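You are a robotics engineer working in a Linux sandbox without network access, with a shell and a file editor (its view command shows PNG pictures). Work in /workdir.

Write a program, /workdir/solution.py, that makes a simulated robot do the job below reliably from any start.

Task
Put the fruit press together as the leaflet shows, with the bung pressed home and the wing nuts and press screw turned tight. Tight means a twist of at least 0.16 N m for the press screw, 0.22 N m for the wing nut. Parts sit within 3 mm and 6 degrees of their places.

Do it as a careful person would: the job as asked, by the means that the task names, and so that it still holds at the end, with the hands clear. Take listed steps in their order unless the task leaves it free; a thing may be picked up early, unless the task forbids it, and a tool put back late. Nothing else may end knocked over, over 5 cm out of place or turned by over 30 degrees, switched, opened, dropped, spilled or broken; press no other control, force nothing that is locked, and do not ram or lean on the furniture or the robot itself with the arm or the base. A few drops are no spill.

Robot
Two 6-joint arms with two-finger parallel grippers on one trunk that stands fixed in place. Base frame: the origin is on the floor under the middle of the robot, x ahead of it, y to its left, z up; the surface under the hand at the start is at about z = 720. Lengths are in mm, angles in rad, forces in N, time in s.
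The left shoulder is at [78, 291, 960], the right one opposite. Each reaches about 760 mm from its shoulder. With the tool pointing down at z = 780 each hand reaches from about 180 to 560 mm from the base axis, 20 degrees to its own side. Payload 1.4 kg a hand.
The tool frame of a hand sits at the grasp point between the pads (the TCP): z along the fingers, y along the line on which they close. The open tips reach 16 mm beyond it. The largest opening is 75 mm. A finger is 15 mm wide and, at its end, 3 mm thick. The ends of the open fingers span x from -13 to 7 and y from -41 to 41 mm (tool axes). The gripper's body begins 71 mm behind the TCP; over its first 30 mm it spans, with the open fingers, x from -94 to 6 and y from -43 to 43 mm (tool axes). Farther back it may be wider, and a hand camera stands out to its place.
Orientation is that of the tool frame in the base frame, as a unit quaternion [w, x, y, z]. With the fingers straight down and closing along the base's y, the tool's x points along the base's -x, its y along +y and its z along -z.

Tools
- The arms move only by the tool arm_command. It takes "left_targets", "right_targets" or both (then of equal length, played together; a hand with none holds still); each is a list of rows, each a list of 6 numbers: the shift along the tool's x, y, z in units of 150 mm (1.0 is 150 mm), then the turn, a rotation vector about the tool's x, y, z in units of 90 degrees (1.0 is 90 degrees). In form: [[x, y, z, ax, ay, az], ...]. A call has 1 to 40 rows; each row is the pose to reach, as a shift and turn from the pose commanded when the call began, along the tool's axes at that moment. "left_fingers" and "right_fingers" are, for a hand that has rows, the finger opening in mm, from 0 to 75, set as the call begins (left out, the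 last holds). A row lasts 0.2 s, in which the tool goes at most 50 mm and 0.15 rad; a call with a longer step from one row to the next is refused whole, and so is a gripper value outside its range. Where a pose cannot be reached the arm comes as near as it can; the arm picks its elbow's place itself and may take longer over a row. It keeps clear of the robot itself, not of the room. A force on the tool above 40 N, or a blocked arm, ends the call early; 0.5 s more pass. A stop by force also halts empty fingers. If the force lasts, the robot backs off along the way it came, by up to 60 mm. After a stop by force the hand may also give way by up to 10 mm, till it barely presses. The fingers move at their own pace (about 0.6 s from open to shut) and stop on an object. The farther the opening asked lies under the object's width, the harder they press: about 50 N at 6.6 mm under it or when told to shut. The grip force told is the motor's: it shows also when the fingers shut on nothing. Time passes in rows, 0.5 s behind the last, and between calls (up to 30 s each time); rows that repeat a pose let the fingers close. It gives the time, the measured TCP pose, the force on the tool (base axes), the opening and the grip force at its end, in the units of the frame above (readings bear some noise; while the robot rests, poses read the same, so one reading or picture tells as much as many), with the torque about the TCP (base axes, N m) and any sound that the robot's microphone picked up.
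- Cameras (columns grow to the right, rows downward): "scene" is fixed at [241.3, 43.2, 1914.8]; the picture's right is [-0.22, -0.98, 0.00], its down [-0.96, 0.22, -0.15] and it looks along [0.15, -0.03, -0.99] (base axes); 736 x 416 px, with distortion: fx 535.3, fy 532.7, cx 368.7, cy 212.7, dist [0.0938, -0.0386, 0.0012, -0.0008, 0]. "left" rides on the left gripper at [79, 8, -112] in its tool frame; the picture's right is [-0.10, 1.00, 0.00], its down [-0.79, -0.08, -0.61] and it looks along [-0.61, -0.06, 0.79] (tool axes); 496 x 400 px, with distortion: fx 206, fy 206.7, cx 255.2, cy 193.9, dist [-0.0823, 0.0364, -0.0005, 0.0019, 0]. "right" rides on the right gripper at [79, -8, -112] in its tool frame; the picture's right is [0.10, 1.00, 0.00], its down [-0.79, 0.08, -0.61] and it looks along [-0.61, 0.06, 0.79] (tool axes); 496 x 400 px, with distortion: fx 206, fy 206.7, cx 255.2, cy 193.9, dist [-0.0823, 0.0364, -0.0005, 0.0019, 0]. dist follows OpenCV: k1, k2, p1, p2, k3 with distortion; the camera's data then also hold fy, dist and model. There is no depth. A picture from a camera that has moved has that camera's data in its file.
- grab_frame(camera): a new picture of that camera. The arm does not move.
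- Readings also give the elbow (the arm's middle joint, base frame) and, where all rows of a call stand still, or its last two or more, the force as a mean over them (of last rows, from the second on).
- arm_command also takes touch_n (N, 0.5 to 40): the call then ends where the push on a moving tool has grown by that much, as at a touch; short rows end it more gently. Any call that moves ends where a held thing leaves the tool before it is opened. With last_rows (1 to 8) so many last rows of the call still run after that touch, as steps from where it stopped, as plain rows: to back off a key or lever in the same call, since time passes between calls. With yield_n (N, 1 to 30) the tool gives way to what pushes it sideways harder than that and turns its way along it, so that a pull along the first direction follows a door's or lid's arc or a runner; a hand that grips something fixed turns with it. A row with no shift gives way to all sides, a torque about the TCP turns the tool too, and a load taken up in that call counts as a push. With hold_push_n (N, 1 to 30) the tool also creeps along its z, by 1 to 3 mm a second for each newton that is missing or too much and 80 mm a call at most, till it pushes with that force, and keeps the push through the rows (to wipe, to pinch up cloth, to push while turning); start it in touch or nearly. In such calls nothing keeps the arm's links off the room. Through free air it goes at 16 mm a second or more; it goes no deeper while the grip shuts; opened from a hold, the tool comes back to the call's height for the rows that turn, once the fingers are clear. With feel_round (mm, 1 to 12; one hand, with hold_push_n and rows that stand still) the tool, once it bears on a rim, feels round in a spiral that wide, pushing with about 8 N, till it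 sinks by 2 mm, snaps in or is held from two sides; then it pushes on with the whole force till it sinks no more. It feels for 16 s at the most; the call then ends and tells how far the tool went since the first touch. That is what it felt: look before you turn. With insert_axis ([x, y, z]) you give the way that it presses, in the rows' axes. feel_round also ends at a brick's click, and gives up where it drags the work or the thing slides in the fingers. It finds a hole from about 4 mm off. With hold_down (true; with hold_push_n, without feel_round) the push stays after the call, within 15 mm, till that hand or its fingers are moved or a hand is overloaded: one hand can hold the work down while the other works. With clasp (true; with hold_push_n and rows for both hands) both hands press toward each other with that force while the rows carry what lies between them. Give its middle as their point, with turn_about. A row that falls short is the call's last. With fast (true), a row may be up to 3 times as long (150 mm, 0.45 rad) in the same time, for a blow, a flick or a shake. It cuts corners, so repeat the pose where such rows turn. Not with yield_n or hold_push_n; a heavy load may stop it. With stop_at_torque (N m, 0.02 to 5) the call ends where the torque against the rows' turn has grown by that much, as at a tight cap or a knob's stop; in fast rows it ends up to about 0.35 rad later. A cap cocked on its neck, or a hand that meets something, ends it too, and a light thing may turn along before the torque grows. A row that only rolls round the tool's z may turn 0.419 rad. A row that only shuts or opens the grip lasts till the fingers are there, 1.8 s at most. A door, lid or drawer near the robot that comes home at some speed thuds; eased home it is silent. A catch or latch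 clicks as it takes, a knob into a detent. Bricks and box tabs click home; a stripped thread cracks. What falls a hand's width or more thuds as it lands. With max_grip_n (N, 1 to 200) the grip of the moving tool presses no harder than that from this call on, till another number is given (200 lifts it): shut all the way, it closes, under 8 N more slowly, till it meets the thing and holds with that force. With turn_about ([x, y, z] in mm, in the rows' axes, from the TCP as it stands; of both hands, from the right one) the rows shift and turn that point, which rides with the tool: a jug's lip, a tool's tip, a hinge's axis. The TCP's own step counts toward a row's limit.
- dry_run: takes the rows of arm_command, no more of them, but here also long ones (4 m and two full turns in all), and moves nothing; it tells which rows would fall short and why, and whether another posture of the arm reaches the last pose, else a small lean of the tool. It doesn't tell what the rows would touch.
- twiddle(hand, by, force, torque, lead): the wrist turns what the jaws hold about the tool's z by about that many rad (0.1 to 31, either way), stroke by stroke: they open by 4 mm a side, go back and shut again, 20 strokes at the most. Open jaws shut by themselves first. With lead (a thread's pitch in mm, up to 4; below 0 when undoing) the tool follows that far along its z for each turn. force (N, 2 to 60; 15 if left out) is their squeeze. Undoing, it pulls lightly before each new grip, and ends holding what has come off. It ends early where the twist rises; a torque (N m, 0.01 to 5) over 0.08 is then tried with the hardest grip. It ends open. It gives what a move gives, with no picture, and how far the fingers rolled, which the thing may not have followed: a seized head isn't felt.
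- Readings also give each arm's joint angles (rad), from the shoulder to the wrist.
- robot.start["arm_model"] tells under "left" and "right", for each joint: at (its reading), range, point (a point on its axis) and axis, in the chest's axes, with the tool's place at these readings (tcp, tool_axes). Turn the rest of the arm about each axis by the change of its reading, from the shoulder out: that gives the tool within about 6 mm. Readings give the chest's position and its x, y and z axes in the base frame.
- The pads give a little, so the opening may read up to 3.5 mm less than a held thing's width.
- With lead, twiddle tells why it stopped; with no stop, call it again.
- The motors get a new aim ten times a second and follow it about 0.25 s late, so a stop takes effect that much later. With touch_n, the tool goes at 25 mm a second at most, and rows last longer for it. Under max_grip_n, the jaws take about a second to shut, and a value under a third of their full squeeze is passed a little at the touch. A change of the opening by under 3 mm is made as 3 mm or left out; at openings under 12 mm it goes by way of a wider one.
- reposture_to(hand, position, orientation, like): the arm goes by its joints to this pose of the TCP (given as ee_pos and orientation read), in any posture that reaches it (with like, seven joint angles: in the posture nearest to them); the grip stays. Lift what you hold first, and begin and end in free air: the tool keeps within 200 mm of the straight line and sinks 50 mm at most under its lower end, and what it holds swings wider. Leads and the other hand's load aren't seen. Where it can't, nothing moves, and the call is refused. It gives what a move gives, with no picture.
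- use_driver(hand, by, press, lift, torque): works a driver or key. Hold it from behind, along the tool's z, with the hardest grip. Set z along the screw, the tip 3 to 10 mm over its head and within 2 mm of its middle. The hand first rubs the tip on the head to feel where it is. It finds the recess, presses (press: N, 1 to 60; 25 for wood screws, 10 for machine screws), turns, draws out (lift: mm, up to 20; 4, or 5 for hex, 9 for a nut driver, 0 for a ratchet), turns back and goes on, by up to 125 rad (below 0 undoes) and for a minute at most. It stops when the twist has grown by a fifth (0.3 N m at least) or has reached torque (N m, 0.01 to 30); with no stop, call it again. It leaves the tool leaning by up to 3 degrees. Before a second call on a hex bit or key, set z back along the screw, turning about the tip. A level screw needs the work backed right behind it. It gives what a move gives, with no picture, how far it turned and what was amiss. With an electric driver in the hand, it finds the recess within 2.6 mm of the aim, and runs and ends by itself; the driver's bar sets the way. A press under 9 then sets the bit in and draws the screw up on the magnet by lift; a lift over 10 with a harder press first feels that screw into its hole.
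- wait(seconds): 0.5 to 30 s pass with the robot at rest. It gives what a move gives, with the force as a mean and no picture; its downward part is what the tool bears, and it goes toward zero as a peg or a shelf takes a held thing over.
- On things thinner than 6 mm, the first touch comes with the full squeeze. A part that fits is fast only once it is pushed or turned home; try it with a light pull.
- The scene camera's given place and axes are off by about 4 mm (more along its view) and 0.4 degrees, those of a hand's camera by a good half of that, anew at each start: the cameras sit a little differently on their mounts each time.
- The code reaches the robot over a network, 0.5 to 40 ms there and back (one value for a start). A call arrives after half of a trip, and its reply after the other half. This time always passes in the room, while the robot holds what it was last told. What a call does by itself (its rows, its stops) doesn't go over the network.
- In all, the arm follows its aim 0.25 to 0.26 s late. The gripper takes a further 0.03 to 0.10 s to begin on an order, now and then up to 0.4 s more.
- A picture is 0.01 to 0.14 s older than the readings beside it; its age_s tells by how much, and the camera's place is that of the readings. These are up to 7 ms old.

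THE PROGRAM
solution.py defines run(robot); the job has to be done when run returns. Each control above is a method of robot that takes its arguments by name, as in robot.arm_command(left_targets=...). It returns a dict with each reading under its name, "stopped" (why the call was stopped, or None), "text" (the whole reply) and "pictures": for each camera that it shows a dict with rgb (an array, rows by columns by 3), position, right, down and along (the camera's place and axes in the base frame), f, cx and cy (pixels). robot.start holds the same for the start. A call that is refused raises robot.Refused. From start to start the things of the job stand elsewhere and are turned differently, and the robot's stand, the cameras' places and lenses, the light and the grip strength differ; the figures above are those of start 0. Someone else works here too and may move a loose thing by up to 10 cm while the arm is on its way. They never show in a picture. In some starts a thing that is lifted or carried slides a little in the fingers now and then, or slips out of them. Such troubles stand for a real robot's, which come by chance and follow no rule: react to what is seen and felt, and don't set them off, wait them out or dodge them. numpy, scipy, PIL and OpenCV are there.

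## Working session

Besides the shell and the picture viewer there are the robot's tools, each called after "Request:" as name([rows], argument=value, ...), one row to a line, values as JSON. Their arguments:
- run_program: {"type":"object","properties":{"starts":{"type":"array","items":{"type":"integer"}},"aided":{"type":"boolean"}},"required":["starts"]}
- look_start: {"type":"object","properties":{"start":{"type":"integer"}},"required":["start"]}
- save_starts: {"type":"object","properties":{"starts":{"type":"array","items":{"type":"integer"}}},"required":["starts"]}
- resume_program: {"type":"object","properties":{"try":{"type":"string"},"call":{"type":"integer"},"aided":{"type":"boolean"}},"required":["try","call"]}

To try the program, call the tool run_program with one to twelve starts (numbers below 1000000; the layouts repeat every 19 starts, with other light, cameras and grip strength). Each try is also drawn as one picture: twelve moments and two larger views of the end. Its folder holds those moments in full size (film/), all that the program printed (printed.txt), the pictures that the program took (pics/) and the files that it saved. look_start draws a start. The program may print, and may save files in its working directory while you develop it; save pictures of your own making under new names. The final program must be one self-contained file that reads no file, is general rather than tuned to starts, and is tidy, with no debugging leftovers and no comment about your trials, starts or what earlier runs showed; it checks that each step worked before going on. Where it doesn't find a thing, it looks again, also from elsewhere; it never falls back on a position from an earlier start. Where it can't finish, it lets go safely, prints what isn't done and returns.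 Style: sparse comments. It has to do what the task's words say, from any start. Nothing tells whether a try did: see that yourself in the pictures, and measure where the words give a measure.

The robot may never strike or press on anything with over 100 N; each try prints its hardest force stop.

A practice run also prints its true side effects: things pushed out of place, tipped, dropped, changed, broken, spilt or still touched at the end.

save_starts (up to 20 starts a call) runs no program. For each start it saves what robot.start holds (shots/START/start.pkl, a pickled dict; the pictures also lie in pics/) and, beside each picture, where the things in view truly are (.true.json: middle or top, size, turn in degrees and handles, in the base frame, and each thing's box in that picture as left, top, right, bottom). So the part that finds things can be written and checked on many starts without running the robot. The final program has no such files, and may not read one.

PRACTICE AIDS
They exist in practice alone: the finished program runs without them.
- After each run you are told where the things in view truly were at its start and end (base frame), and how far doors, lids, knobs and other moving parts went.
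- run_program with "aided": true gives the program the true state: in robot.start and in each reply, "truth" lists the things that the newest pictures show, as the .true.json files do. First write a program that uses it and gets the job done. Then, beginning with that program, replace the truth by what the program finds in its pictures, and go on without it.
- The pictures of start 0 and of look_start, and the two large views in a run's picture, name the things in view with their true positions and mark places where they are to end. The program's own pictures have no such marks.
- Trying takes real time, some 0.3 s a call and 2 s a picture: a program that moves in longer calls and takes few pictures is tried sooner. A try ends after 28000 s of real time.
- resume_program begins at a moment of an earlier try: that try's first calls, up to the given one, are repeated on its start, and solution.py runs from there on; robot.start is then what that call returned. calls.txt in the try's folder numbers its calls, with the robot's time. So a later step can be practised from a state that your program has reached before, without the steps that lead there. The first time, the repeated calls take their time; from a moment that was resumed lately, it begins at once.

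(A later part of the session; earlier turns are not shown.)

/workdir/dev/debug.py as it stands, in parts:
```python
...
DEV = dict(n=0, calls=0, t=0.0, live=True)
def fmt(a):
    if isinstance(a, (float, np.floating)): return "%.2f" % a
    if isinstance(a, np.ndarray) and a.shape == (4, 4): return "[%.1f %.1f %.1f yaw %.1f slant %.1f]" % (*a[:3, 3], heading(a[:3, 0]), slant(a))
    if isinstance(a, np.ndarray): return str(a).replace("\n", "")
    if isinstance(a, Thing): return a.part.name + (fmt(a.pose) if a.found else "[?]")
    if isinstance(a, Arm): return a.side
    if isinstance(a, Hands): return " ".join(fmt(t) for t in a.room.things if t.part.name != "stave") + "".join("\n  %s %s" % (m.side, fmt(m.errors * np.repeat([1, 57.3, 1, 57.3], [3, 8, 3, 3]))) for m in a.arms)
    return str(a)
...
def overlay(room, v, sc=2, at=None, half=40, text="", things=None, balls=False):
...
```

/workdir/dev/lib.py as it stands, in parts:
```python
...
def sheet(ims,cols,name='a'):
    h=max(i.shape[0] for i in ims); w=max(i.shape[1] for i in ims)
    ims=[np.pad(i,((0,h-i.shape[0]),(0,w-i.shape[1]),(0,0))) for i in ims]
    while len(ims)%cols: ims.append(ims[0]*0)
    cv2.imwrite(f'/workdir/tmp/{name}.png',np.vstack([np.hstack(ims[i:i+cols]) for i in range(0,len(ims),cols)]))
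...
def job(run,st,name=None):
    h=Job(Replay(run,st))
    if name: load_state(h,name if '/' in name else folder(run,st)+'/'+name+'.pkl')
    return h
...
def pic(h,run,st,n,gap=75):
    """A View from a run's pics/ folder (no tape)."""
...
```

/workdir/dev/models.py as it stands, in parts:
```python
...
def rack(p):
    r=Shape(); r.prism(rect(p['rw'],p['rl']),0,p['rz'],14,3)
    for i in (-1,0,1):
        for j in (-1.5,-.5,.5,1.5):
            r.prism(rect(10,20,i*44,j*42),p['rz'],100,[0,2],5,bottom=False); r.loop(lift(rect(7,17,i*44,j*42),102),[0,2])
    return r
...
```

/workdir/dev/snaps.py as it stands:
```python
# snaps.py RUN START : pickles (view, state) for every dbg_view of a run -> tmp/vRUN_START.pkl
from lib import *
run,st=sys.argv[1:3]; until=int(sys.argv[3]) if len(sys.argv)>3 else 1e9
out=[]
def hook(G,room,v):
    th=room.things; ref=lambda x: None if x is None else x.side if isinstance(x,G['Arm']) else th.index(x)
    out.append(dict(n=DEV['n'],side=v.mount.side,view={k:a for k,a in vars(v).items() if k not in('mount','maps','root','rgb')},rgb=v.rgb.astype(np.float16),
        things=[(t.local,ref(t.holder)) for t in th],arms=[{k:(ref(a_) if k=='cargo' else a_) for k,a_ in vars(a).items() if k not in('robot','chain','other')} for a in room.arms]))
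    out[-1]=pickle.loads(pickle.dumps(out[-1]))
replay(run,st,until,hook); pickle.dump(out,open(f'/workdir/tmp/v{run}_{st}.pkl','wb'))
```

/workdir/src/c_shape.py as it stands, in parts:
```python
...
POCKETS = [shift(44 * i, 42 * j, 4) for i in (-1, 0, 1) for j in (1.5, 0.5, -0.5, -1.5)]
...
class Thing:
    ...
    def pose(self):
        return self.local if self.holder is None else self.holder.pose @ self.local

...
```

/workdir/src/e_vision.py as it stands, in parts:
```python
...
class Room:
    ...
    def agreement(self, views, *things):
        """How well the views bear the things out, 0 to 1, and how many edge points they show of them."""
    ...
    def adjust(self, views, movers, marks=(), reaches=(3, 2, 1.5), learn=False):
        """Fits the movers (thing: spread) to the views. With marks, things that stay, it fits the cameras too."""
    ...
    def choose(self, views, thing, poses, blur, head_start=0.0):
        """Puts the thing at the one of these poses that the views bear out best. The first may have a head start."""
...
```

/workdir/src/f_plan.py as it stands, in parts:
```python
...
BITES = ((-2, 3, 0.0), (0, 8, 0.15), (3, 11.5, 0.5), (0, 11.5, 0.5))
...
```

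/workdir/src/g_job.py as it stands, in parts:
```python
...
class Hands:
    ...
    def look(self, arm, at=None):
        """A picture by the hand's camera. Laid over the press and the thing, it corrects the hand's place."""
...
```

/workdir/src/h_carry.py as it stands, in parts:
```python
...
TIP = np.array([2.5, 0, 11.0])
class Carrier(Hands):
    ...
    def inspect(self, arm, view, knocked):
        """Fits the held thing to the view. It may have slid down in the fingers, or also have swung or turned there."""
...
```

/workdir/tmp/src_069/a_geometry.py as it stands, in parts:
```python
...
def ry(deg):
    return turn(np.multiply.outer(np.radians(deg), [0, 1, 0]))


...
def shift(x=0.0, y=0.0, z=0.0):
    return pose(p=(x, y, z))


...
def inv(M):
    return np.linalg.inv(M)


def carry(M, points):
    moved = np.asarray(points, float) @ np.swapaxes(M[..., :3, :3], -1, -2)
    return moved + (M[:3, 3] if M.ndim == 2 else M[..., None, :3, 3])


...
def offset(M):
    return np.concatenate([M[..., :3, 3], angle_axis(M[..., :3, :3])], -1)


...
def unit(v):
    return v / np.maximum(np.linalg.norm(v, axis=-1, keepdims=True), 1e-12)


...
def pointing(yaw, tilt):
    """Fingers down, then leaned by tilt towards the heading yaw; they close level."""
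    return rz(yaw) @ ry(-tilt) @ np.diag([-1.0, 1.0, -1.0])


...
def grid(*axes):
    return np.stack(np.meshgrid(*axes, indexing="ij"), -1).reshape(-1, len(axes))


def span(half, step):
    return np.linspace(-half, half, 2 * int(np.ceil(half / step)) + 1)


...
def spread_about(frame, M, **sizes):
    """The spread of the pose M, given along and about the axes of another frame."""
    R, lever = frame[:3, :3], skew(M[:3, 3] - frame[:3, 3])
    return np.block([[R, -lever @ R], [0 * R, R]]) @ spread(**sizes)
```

```bash
cd /workdir/dev; cat > t110.py <<'E'
from lib import *
h=job(74,80,'s11'); a=h.right; room=h.room
for s,k in zip(h.staves[5:8],(2,3,7)): s.local=POCKETS[k]
s=h.staves[7]; ims=[]
v=pic(h,72,80,479,34); h.snap=lambda arm=None: v; h.look(a,h.rack)
# grasp as planned
s.local=POCKETS[7]
best=None
for x,z,_ in BITES:
  for hx,hz in ((0,88),(2.5,86),(-2.5,86)):
    g=pose(p=(hx,0,hz))@pose(pointing(0,20))@shift(-x,0,-z)
    v=pic(h,72,80,487,20); h.snap=lambda arm=None: v; s.local,s.holder=inv(g),a; h.look(a,h.rack)
    f=room.agreement([v],s)[0]
    if best is None or f>best[0]: best=f,g,(x,z,hx,hz)
print(best[0],best[2])
s.local,s.holder=inv(best[1]),a; a.cargo=s; a.held_as=s.local
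for n,kn in ((487,0),(490,0),(494,0),(503,1),(505,1)):
    v=pic(h,72,80,n,20); h.snap=lambda arm=None: v; h.look(a,h.rack)
    print('--',n); h.inspect(a,v,bool(kn)); print(fmt(s),'in rack',np.round((inv(h.rack.pose)@s.pose)[:3,3],1), 'held', offset(s.local@inv(a.held_as))*np.repeat([1,57.3],3))
    ims.append(overlay(room,v,4,at=carry(s.pose,[0,0,45]),half=75,text=n))
sheet(ims,3)
E
python3 t110.py 2>&1 | cut -c1-220
```

```text
398/82 650   camera [ 0.01  0.3  -0.57] [0.04 0.09 0.05] 113.60 163.48 rack[539.6 -243.6 720.2 yaw 0.3 slant 0.0]
398/82 650   camera [ 0.76 -1.26 -1.12] [0.03 0.18 0.03] 409.73 440.24 rack[541.1 -245.3 720.2 yaw 0.2 slant 0.0]
398/82 650   camera [ 0.59 -1.16 -0.81] [0.04 0.15 0.03] 412.60 415.08 rack[541.2 -245.3 720.2 yaw 0.1 slant 0.0]
398/82 650   camera [ 0.55 -1.21 -0.79] [0.04 0.16 0.03] 414.31 414.55 rack[541.1 -245.4 720.2 yaw 0.1 slant 0.0]
398/82 650   camera [ 0.57 -1.2  -0.75] [0.04 0.14 0.05] 413.90 412.71 rack[541.2 -245.4 720.3 yaw 0.1 slant 0.0]
398/82 650   camera [ 0.65 -1.16 -0.8 ] [0.03 0.15 0.06] 412.57 413.96 rack[541.3 -245.3 720.3 yaw 0.1 slant 0.0]
398/82 650   camera [ 0.71 -1.27 -1.1 ] [0.03 0.18 0.02] 413.11 440.19 rack[541.0 -245.3 720.3 yaw 0.1 slant 0.0]
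398/82 650   camera [ 0.59 -1.19 -0.76] [0.04 0.15 0.04] 409.77 413.27 rack[541.2 -245.3 720.3 yaw 0.1 slant 0.0]
398/82 650   camera [ 0.57 -1.21 -0.71] [0.03 0.15 0.05] 412.85 412.38 rack[541.2 -245.4 720.3 yaw 0.1 slant 0.0]
398/82 650   camera [ 0.55 -1.23 -0.68] [0.03 0.14 0.05] 412.83 409.71 rack[541.2 -245.4 720.3 yaw 0.1 slant 0.0]
398/82 650   camera [ 0.53 -1.22 -0.67] [0.03 0.14 0.05] 414.33 410.22 rack[541.2 -245.5 720.4 yaw 0.1 slant 0.0]
398/82 650   camera [ 0.49 -1.19 -0.7 ] [0.03 0.15 0.03] 408.43 409.29 rack[541.1 -245.4 720.4 yaw 0.1 slant 0.0]
398/82 650   camera [ 0.51 -1.2  -0.67] [0.03 0.14 0.04] 410.51 410.41 rack[541.1 -245.4 720.4 yaw 0.1 slant 0.0]
0.5489732993542169 (-2, 3, 0, 88)
398/82 650   camera [ 0.51 -1.23 -0.69] [0.03 0.14 0.04] 411.87 408.74 rack[541.1 -245.4 720.4 yaw 0.1 slant 0.0]
-- 487
398/82 650     guess [ 0.13 -0.17  0.46  0.05 -0.11  0.05] 0.56 44
398/82 650     guess [ 0.13 -0.17  0.46  0.05 -0.11  0.05] 0.56 44
398/82 650   in hand [ 0.13 -0.17  0.46  0.05 -0.11  0.05] 0.56 0.56 44
stave[496.2 -183.0 855.1 yaw 0.3 slant 0.1] in rack [-44.9  62.5 134.7] held [ 0.13 -0.17  0.46  0.05 -0.11  0.05]
398/82 650   camera [ 0.08 -1.45  0.54] [-0.04  0.13  0.03] 261.00 242.44 rack[540.1 -245.0 720.4 yaw 0.3 slant 0.0]
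-- 490
398/82 650     guess [ 5.64  0.17 12.83  0.8  -0.1  -0.22] 0.48 48
398/82 650     guess [ 5.73  0.16 12.54  0.76 -0.01 -0.26] 0.51 50
398/82 650   in hand [ 5.51  0.35 12.38  0.76  0.01 -0.26] 0.48 0.51 50
stave[505.5 -185.3 754.4 yaw -0.2 slant 2.2] in rack [-34.2  59.9  34. ] held [ 5.64  0.17 12.83  0.8  -0.1  -0.22]
398/82 650   camera [ 0.23 -1.03 -0.34] [0.01 0.13 0.01] 329.09 325.97 rack[540.9 -245.8 720.4 yaw 0.1 slant 0.0]
-- 494
398/82 650     guess [ 5.71  0.3  12.96  0.83 -0.11 -0.26] 0.42 48
398/82 650     guess [ 4.09  0.16 11.76  0.59  0.01 -0.23] 0.48 51
398/82 650   in hand [ 0.07  0.14  0.13  0.03 -0.01 -0.04] 0.42 0.48 51
stave[496.2 -181.8 756.2 yaw 0.3 slant 0.7] in rack [-44.6  64.1  35.8] held [ 5.71  0.3  12.96  0.83 -0.11 -0.26]
398/82 650   camera [ 0.42  0.03 -1.05] [-0.07  0.17  0.09] 399.36 400.36 rack[540.8 -246.2 720.4 yaw 0.2 slant 0.0]
-- 503
398/82 650     guess [ 5.32  0.29 12.8   1.07 -0.13 -0.39] 0.50 47
398/82 650     guess [ 0.02 -0.21  0.1   0.17 -0.01 -0.11] 0.45 44
398/82 650     guess [ 4.71  0.02 12.78  0.68 25.13 -0.41] 0.49 52
398/82 650   in hand [-0.38  0.05 -0.17  0.24 -0.02 -0.13] 0.50 0.49 52
stave[496.0 -226.1 860.6 yaw 0.4 slant 0.2] in rack [-44.7  20.3 140.2] held [ 5.32  0.29 12.8   1.07 -0.13 -0.39]
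398/82 650   camera [ 0.59 -0.33 -0.01] [-0.01  0.09  0.22] 316.55 314.44 rack[540.7 -246.5 720.4 yaw 0.2 slant 0.0]
-- 505
398/82 650     guess [ 5.03  0.13 12.66  1.   -0.1  -0.4 ] 0.46 49
398/82 650     guess [ 5.06  0.06 12.46  0.86  0.07 -0.33] 0.48 50
398/82 650     guess [ 3.06  0.24  8.64  0.78 27.27 -0.43] 0.67 42
398/82 650   in hand [-7.55 -0.11 -0.27 -0.18 27.4   0.21] 0.67 0.67 42
stave[454.8 -226.1 779.0 yaw 1.4 slant 27.7] in rack [-85.8  20.8  58.7] held [ 3.06  0.24  8.64  0.78 27.27 -0.43]
```

View /workdir/tmp/a.png

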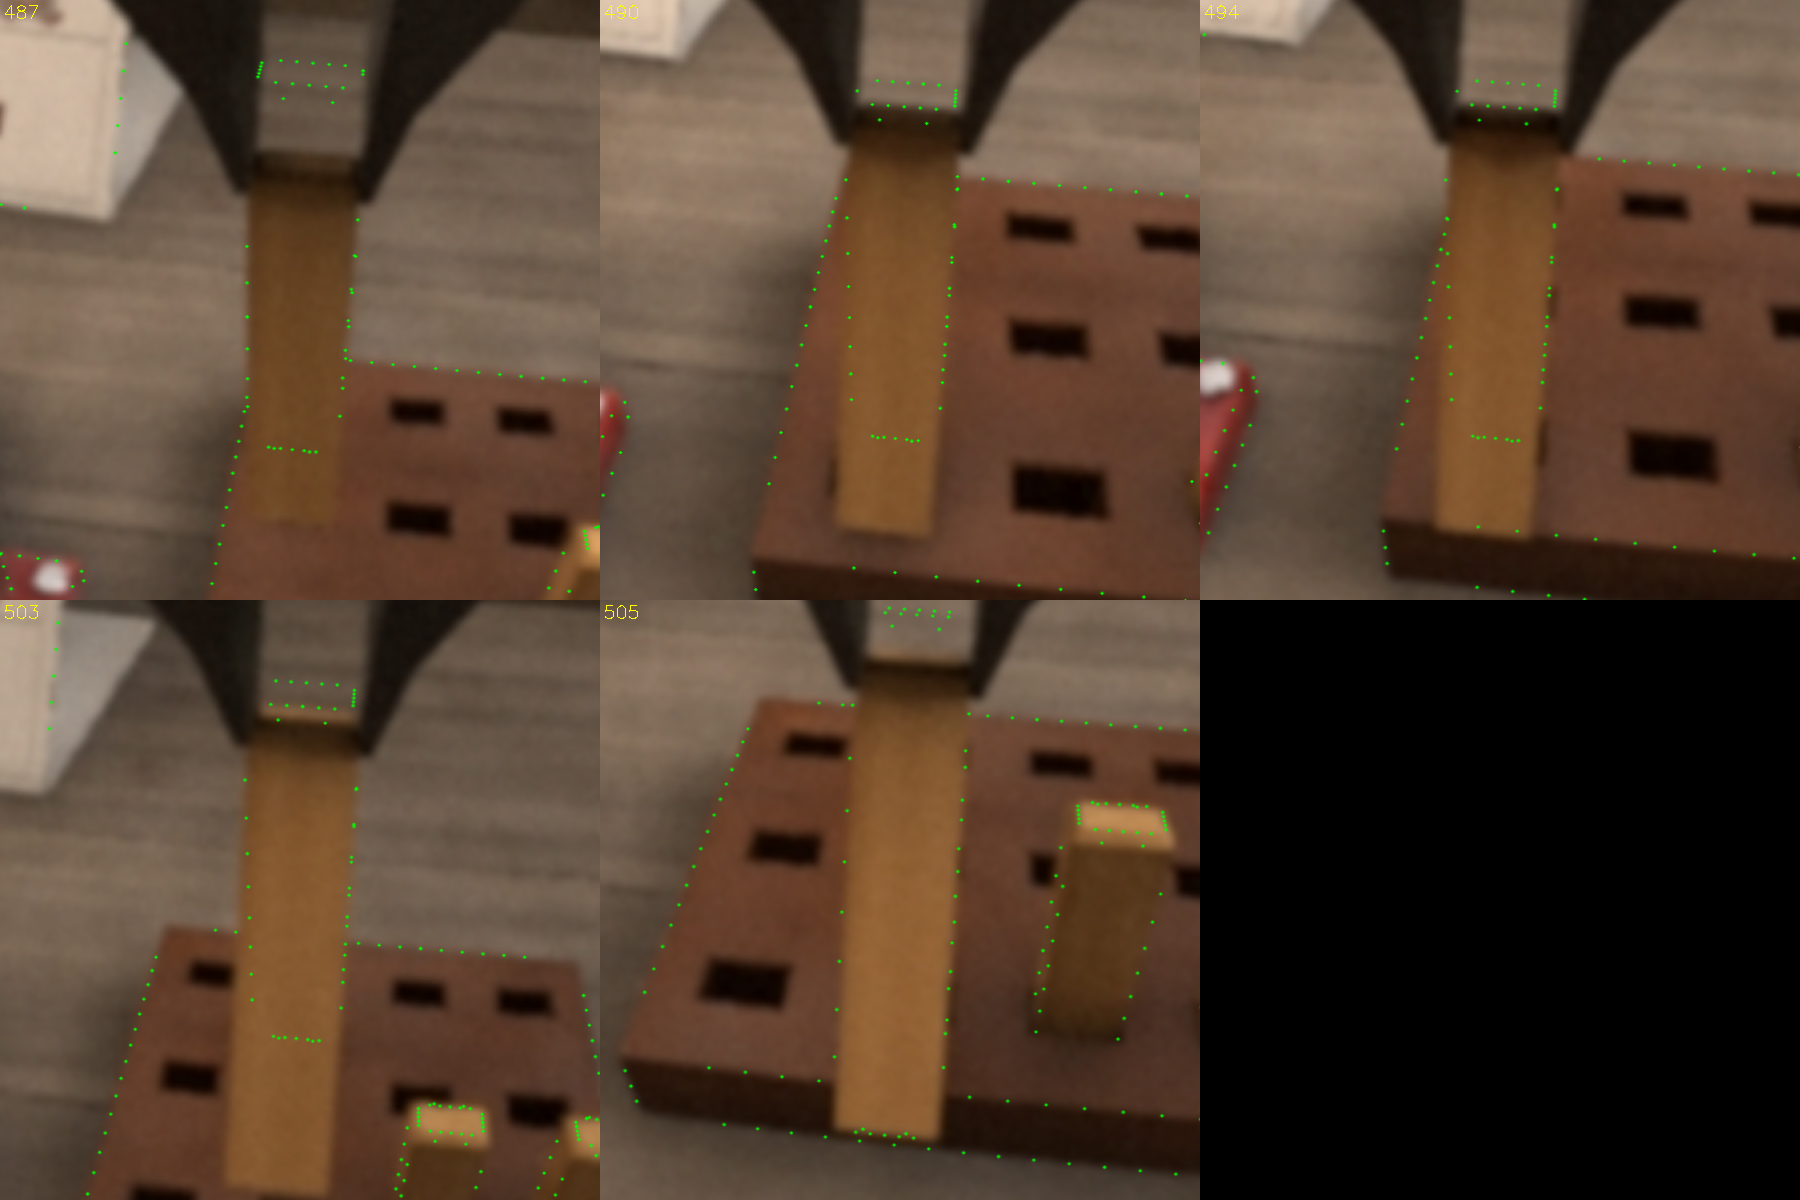

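```bash
cd /workdir/dev; cat > t110.py <<'E'
from lib import *
h=job(74,80,'s11'); a=h.right; room=h.room; DEV['log']=io.StringIO()
for s,k in zip(h.staves[5:8],(2,3,7)): s.local=POCKETS[k]
s=h.staves[7]; ims=[]
v=pic(h,72,80,479,34); h.snap=lambda arm=None: v; h.look(a,h.rack); print('tool in stave at hover',np.round((inv(s.pose)@a.pose)[:3,3],1))
g=pose(p=(0,0,88))@pose(pointing(0,20))@shift(0,0,-11.5)
s.local,s.holder=inv(g),a; a.cargo=s; a.held_as=s.local
for n,kn in ((487,0),(490,0),(494,0),(503,1),(505,1)):
    v=pic(h,72,80,n,20); h.snap=lambda arm=None: v; h.look(a,h.rack)
    keep=s.local; res=[]
    down=unit(-a.pose[2,:3]*[1,0,1])
    for sw in range(-10,45,3):
        dx,dz=grid(span(6,1),span(10,1)).T
        pv=pose(p=TIP)@pose(ry(sw))@pose(p=-TIP)
        s.local=pv@a.held_as
        room.choose([v],s,a.pose@pose(p=np.c_[dx,0*dx,dz])@s.local,1.0)
        room.adjust([v],{s:spread_about(a.pose,s.pose,x=1.2,y=1,z=1.2,ax=1,ay=1,az=1)})
        res.append((*room.agreement([v],s),s.local))
    print(n,' '.join('%d:%.2f'%(np.degrees(offset(r[2]@inv(a.held_as))[4]),r[0]) for r in res))
    f,c,s.local=max(res,key=lambda r:r[0]); print('   best',f,c,'top moved',np.round(carry(s.local,[0,0,88])-carry(a.held_as,[0,0,88]),1))
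    ims.append(overlay(room,v,4,at=carry(s.pose,[0,0,45]),half=75,text=n))
    s.local=keep; DEV['log']=None; h.inspect(a,v,bool(kn)); DEV['log']=io.StringIO()
sheet(ims,3)
E
python3 t110.py 2>&1 | cut -c1-220
```

```text
tool in stave at hover [ -1.8   0.8 126. ]
487 -9:0.56 -6:0.57 -3:0.50 0:0.55 2:0.52 4:0.52 7:0.57 11:0.54 14:0.60 16:0.45 19:0.49 23:0.36 26:0.48 28:0.43 31:0.43 36:0.51 37:0.52 40:0.48 43:0.46
   best 0.5957256122050021 44 top moved [-4.8  0.2 -4.8]
398/82 650     guess [-0.26  0.14 -0.55  0.28  0.08 -0.06] 0.55 49
398/82 650     guess [-0.26  0.14 -0.55  0.28  0.08 -0.06] 0.55 49
398/82 650   in hand [-0.26  0.14 -0.55  0.28  0.08 -0.06] 0.55 0.55 49
490 -9:0.62 -7:0.61 -4:0.62 -1:0.67 1:0.56 5:0.51 8:0.53 10:0.44 14:0.75 17:0.65 19:0.63 23:0.58 25:0.55 29:0.64 32:0.74 34:0.76 37:0.49 40:0.62 44:0.58
   best 0.7638312268223081 43 top moved [ 2.9 -0.1 12.8]
398/82 650     guess [ 2.64  0.4   5.41  0.88  0.06 -0.23] 0.48 48
398/82 650     guess [ 2.73  0.33  5.78  0.81  0.01 -0.27] 0.45 48
398/82 650   in hand [ 2.91  0.26  5.96  0.6  -0.03 -0.17] 0.48 0.45 48
494 -10:0.55 -6:0.52 -4:0.45 -1:0.44 1:0.43 5:0.50 8:0.43 10:0.51 13:0.69 17:0.60 19:0.55 23:0.58 25:0.50 29:0.40 32:0.57 35:0.57 37:0.50 41:0.57 43:0.54
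   best 0.6859843264802192 48 top moved [6.8 0.4 3.3]
398/82 650     guess [ 2.98  0.59  5.59  0.98  0.08 -0.27] 0.40 47
398/82 650     guess [ 2.75  0.27  5.91  0.64  0.02 -0.34] 0.41 48
398/82 650   in hand [ 0.33  0.21  0.18  0.09  0.03 -0.04] 0.40 0.41 48
503 -9:0.73 -7:0.69 -4:0.53 -1:0.50 2:0.50 5:0.46 8:0.42 11:0.51 14:0.58 17:0.55 20:0.63 23:0.67 26:0.60 28:0.63 31:0.69 34:0.75 38:0.74 41:0.73 44:0.50
   best 0.7531230324210104 43 top moved [ 3.4  0.  11.9]
398/82 650     guess [ 2.64  0.52  5.38  1.16  0.06 -0.37] 0.52 47
398/82 650     guess [ 2.37  0.3   5.76  0.83  0.02 -0.31] 0.51 48
398/82 650     guess [ 3.19  0.07  7.85  0.65 22.17 -0.41] 0.66 53
398/82 650   in hand [-1.67 -0.55  3.79 -0.26 22.08  0.04] 0.66 0.66 53
505 -10:0.61 -7:0.55 -4:0.43 -1:0.47 2:0.51 5:0.46 8:0.46 11:0.46 14:0.47 17:0.48 20:0.51 23:0.64 25:0.63 29:0.57 31:0.72 34:0.70 37:0.74 40:0.50 44:0.42
   best 0.7415974685282893 35 top moved [-5.1  0.  11.7]
398/82 650     guess [ 3.24  0.19  8.03  0.87 22.02 -0.34] 0.65 53
398/82 650     guess [ 1.84  0.17  6.05  0.88 -0.01 -0.34] 0.44 51
398/82 650     guess [ 1.67  0.07  6.15  0.7  23.37 -0.45] 0.59 53
398/82 650   in hand [ 0.07  0.15  0.17  0.23 -0.15  0.03] 0.65 0.59 53
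```

View /workdir/tmp/a.png

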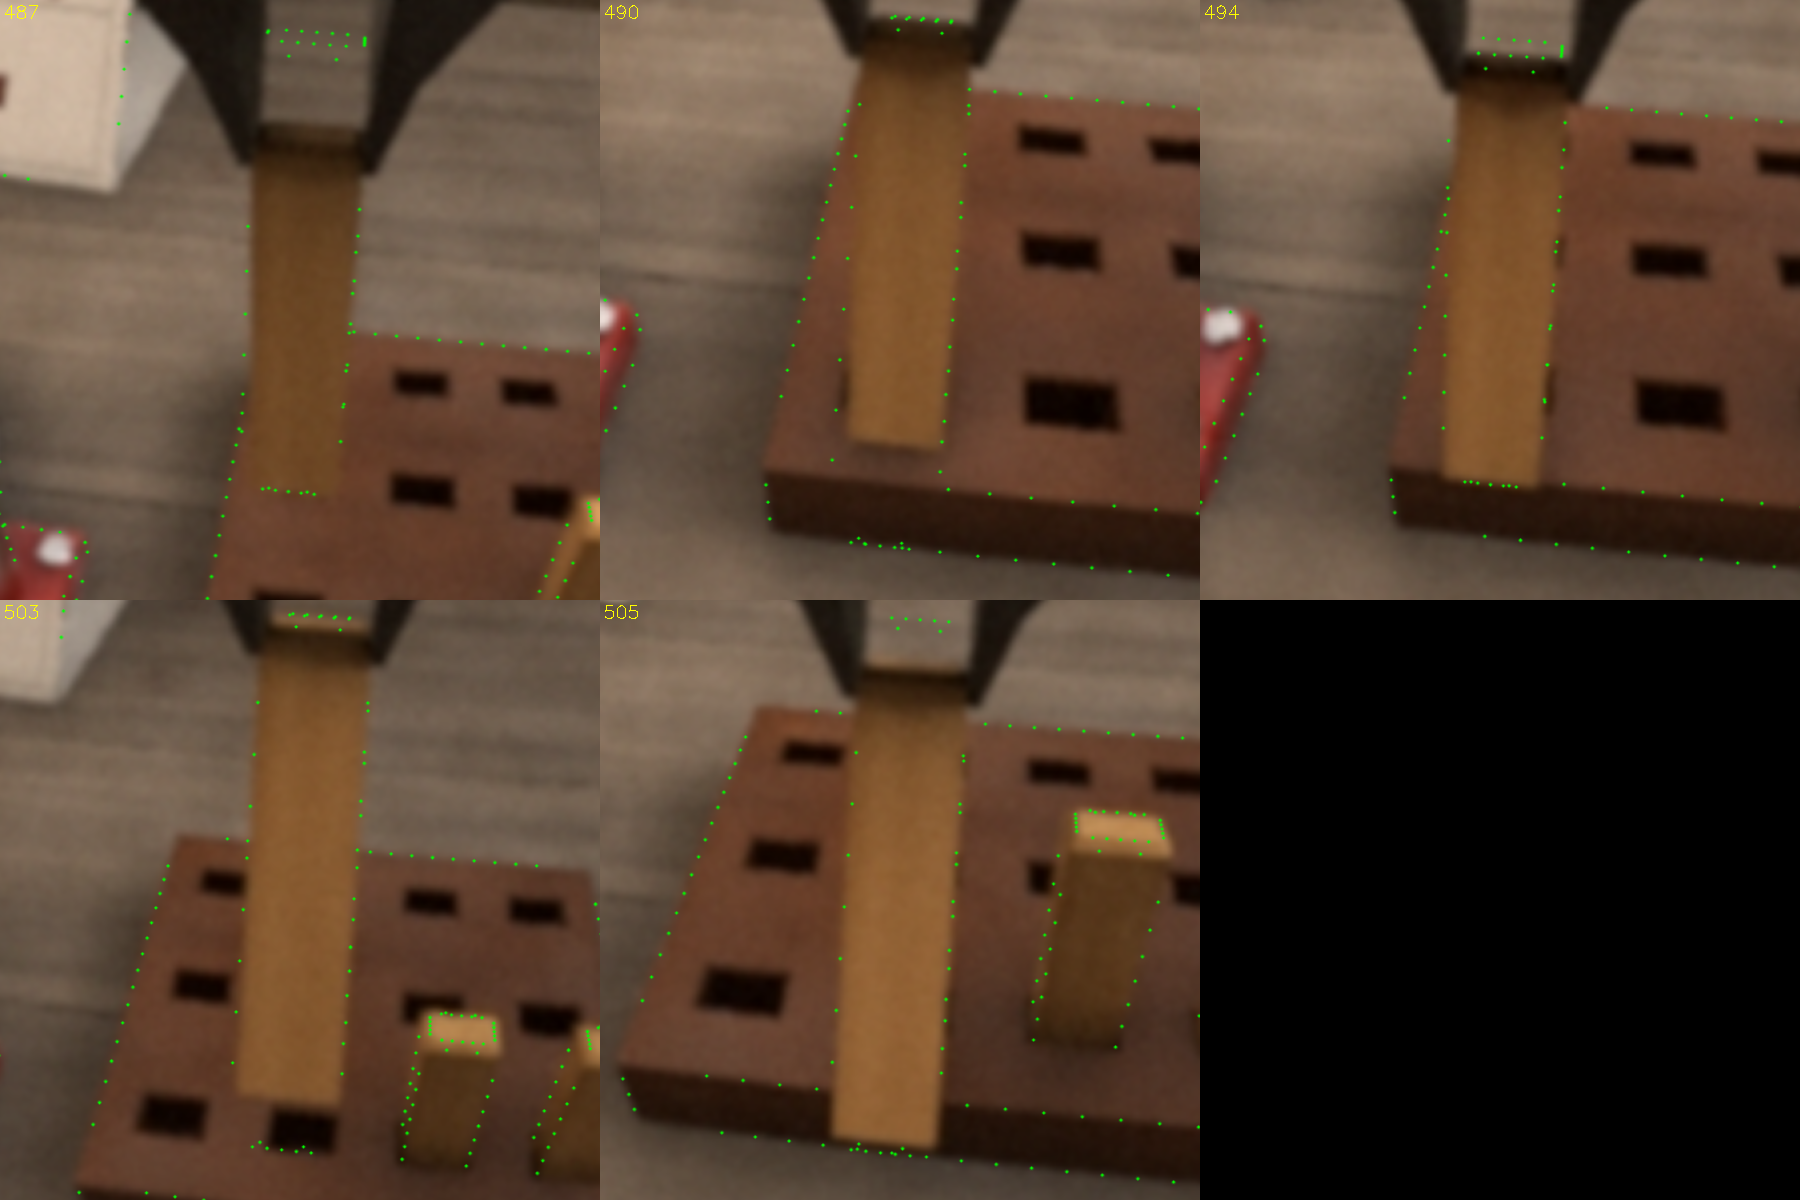

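```bash
cd /workdir && cmp solution.py tmp/final_071.py && echo same && wc -l solution.py && ls runs | tail -20 && for d in runs/07[1235]_start*; do echo $d $(grep -c reposture $d/calls.txt) $(wc -l < $d/calls.txt) "$(tail -n 2 $d/printed.txt | tr '\n' '|')"; done
```

```text
same
2694 solution.py
070_start68
070_start69
070_start70
070_start71
070_start72
070_start73
071_start74
071_start75
071_start76
071_start77
071_start78
071_start79
072_start80
072_start81
072_start82
072_start83
072_start84
072_start85
074_start80
075_start86
runs/071_start74 0 1103 The press is put together.|
runs/071_start75 4 1220 The press is put together.|
runs/071_start76 0 1127 The press is put together.|
runs/071_start77 0 1075 The press is put together.|
runs/071_start78 0 1069 The press is put together.|
runs/071_start79 0 1090 The press is put together.|
runs/072_start80 4 1287 Stopped, as a stave was not found. Not done: staves, press ram, cross beam, wing nuts, press screw.|
runs/072_start81 4 1296 The press is put together.|
runs/072_start82 2 1264 The press is put together.|
runs/072_start83 0 1119 The press is put together.|
runs/072_start84 0 1374 The press is put together.|
runs/072_start85 6 1320 The press is put together.|
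runs/075_start86 0 1092 The press is put together.|
```

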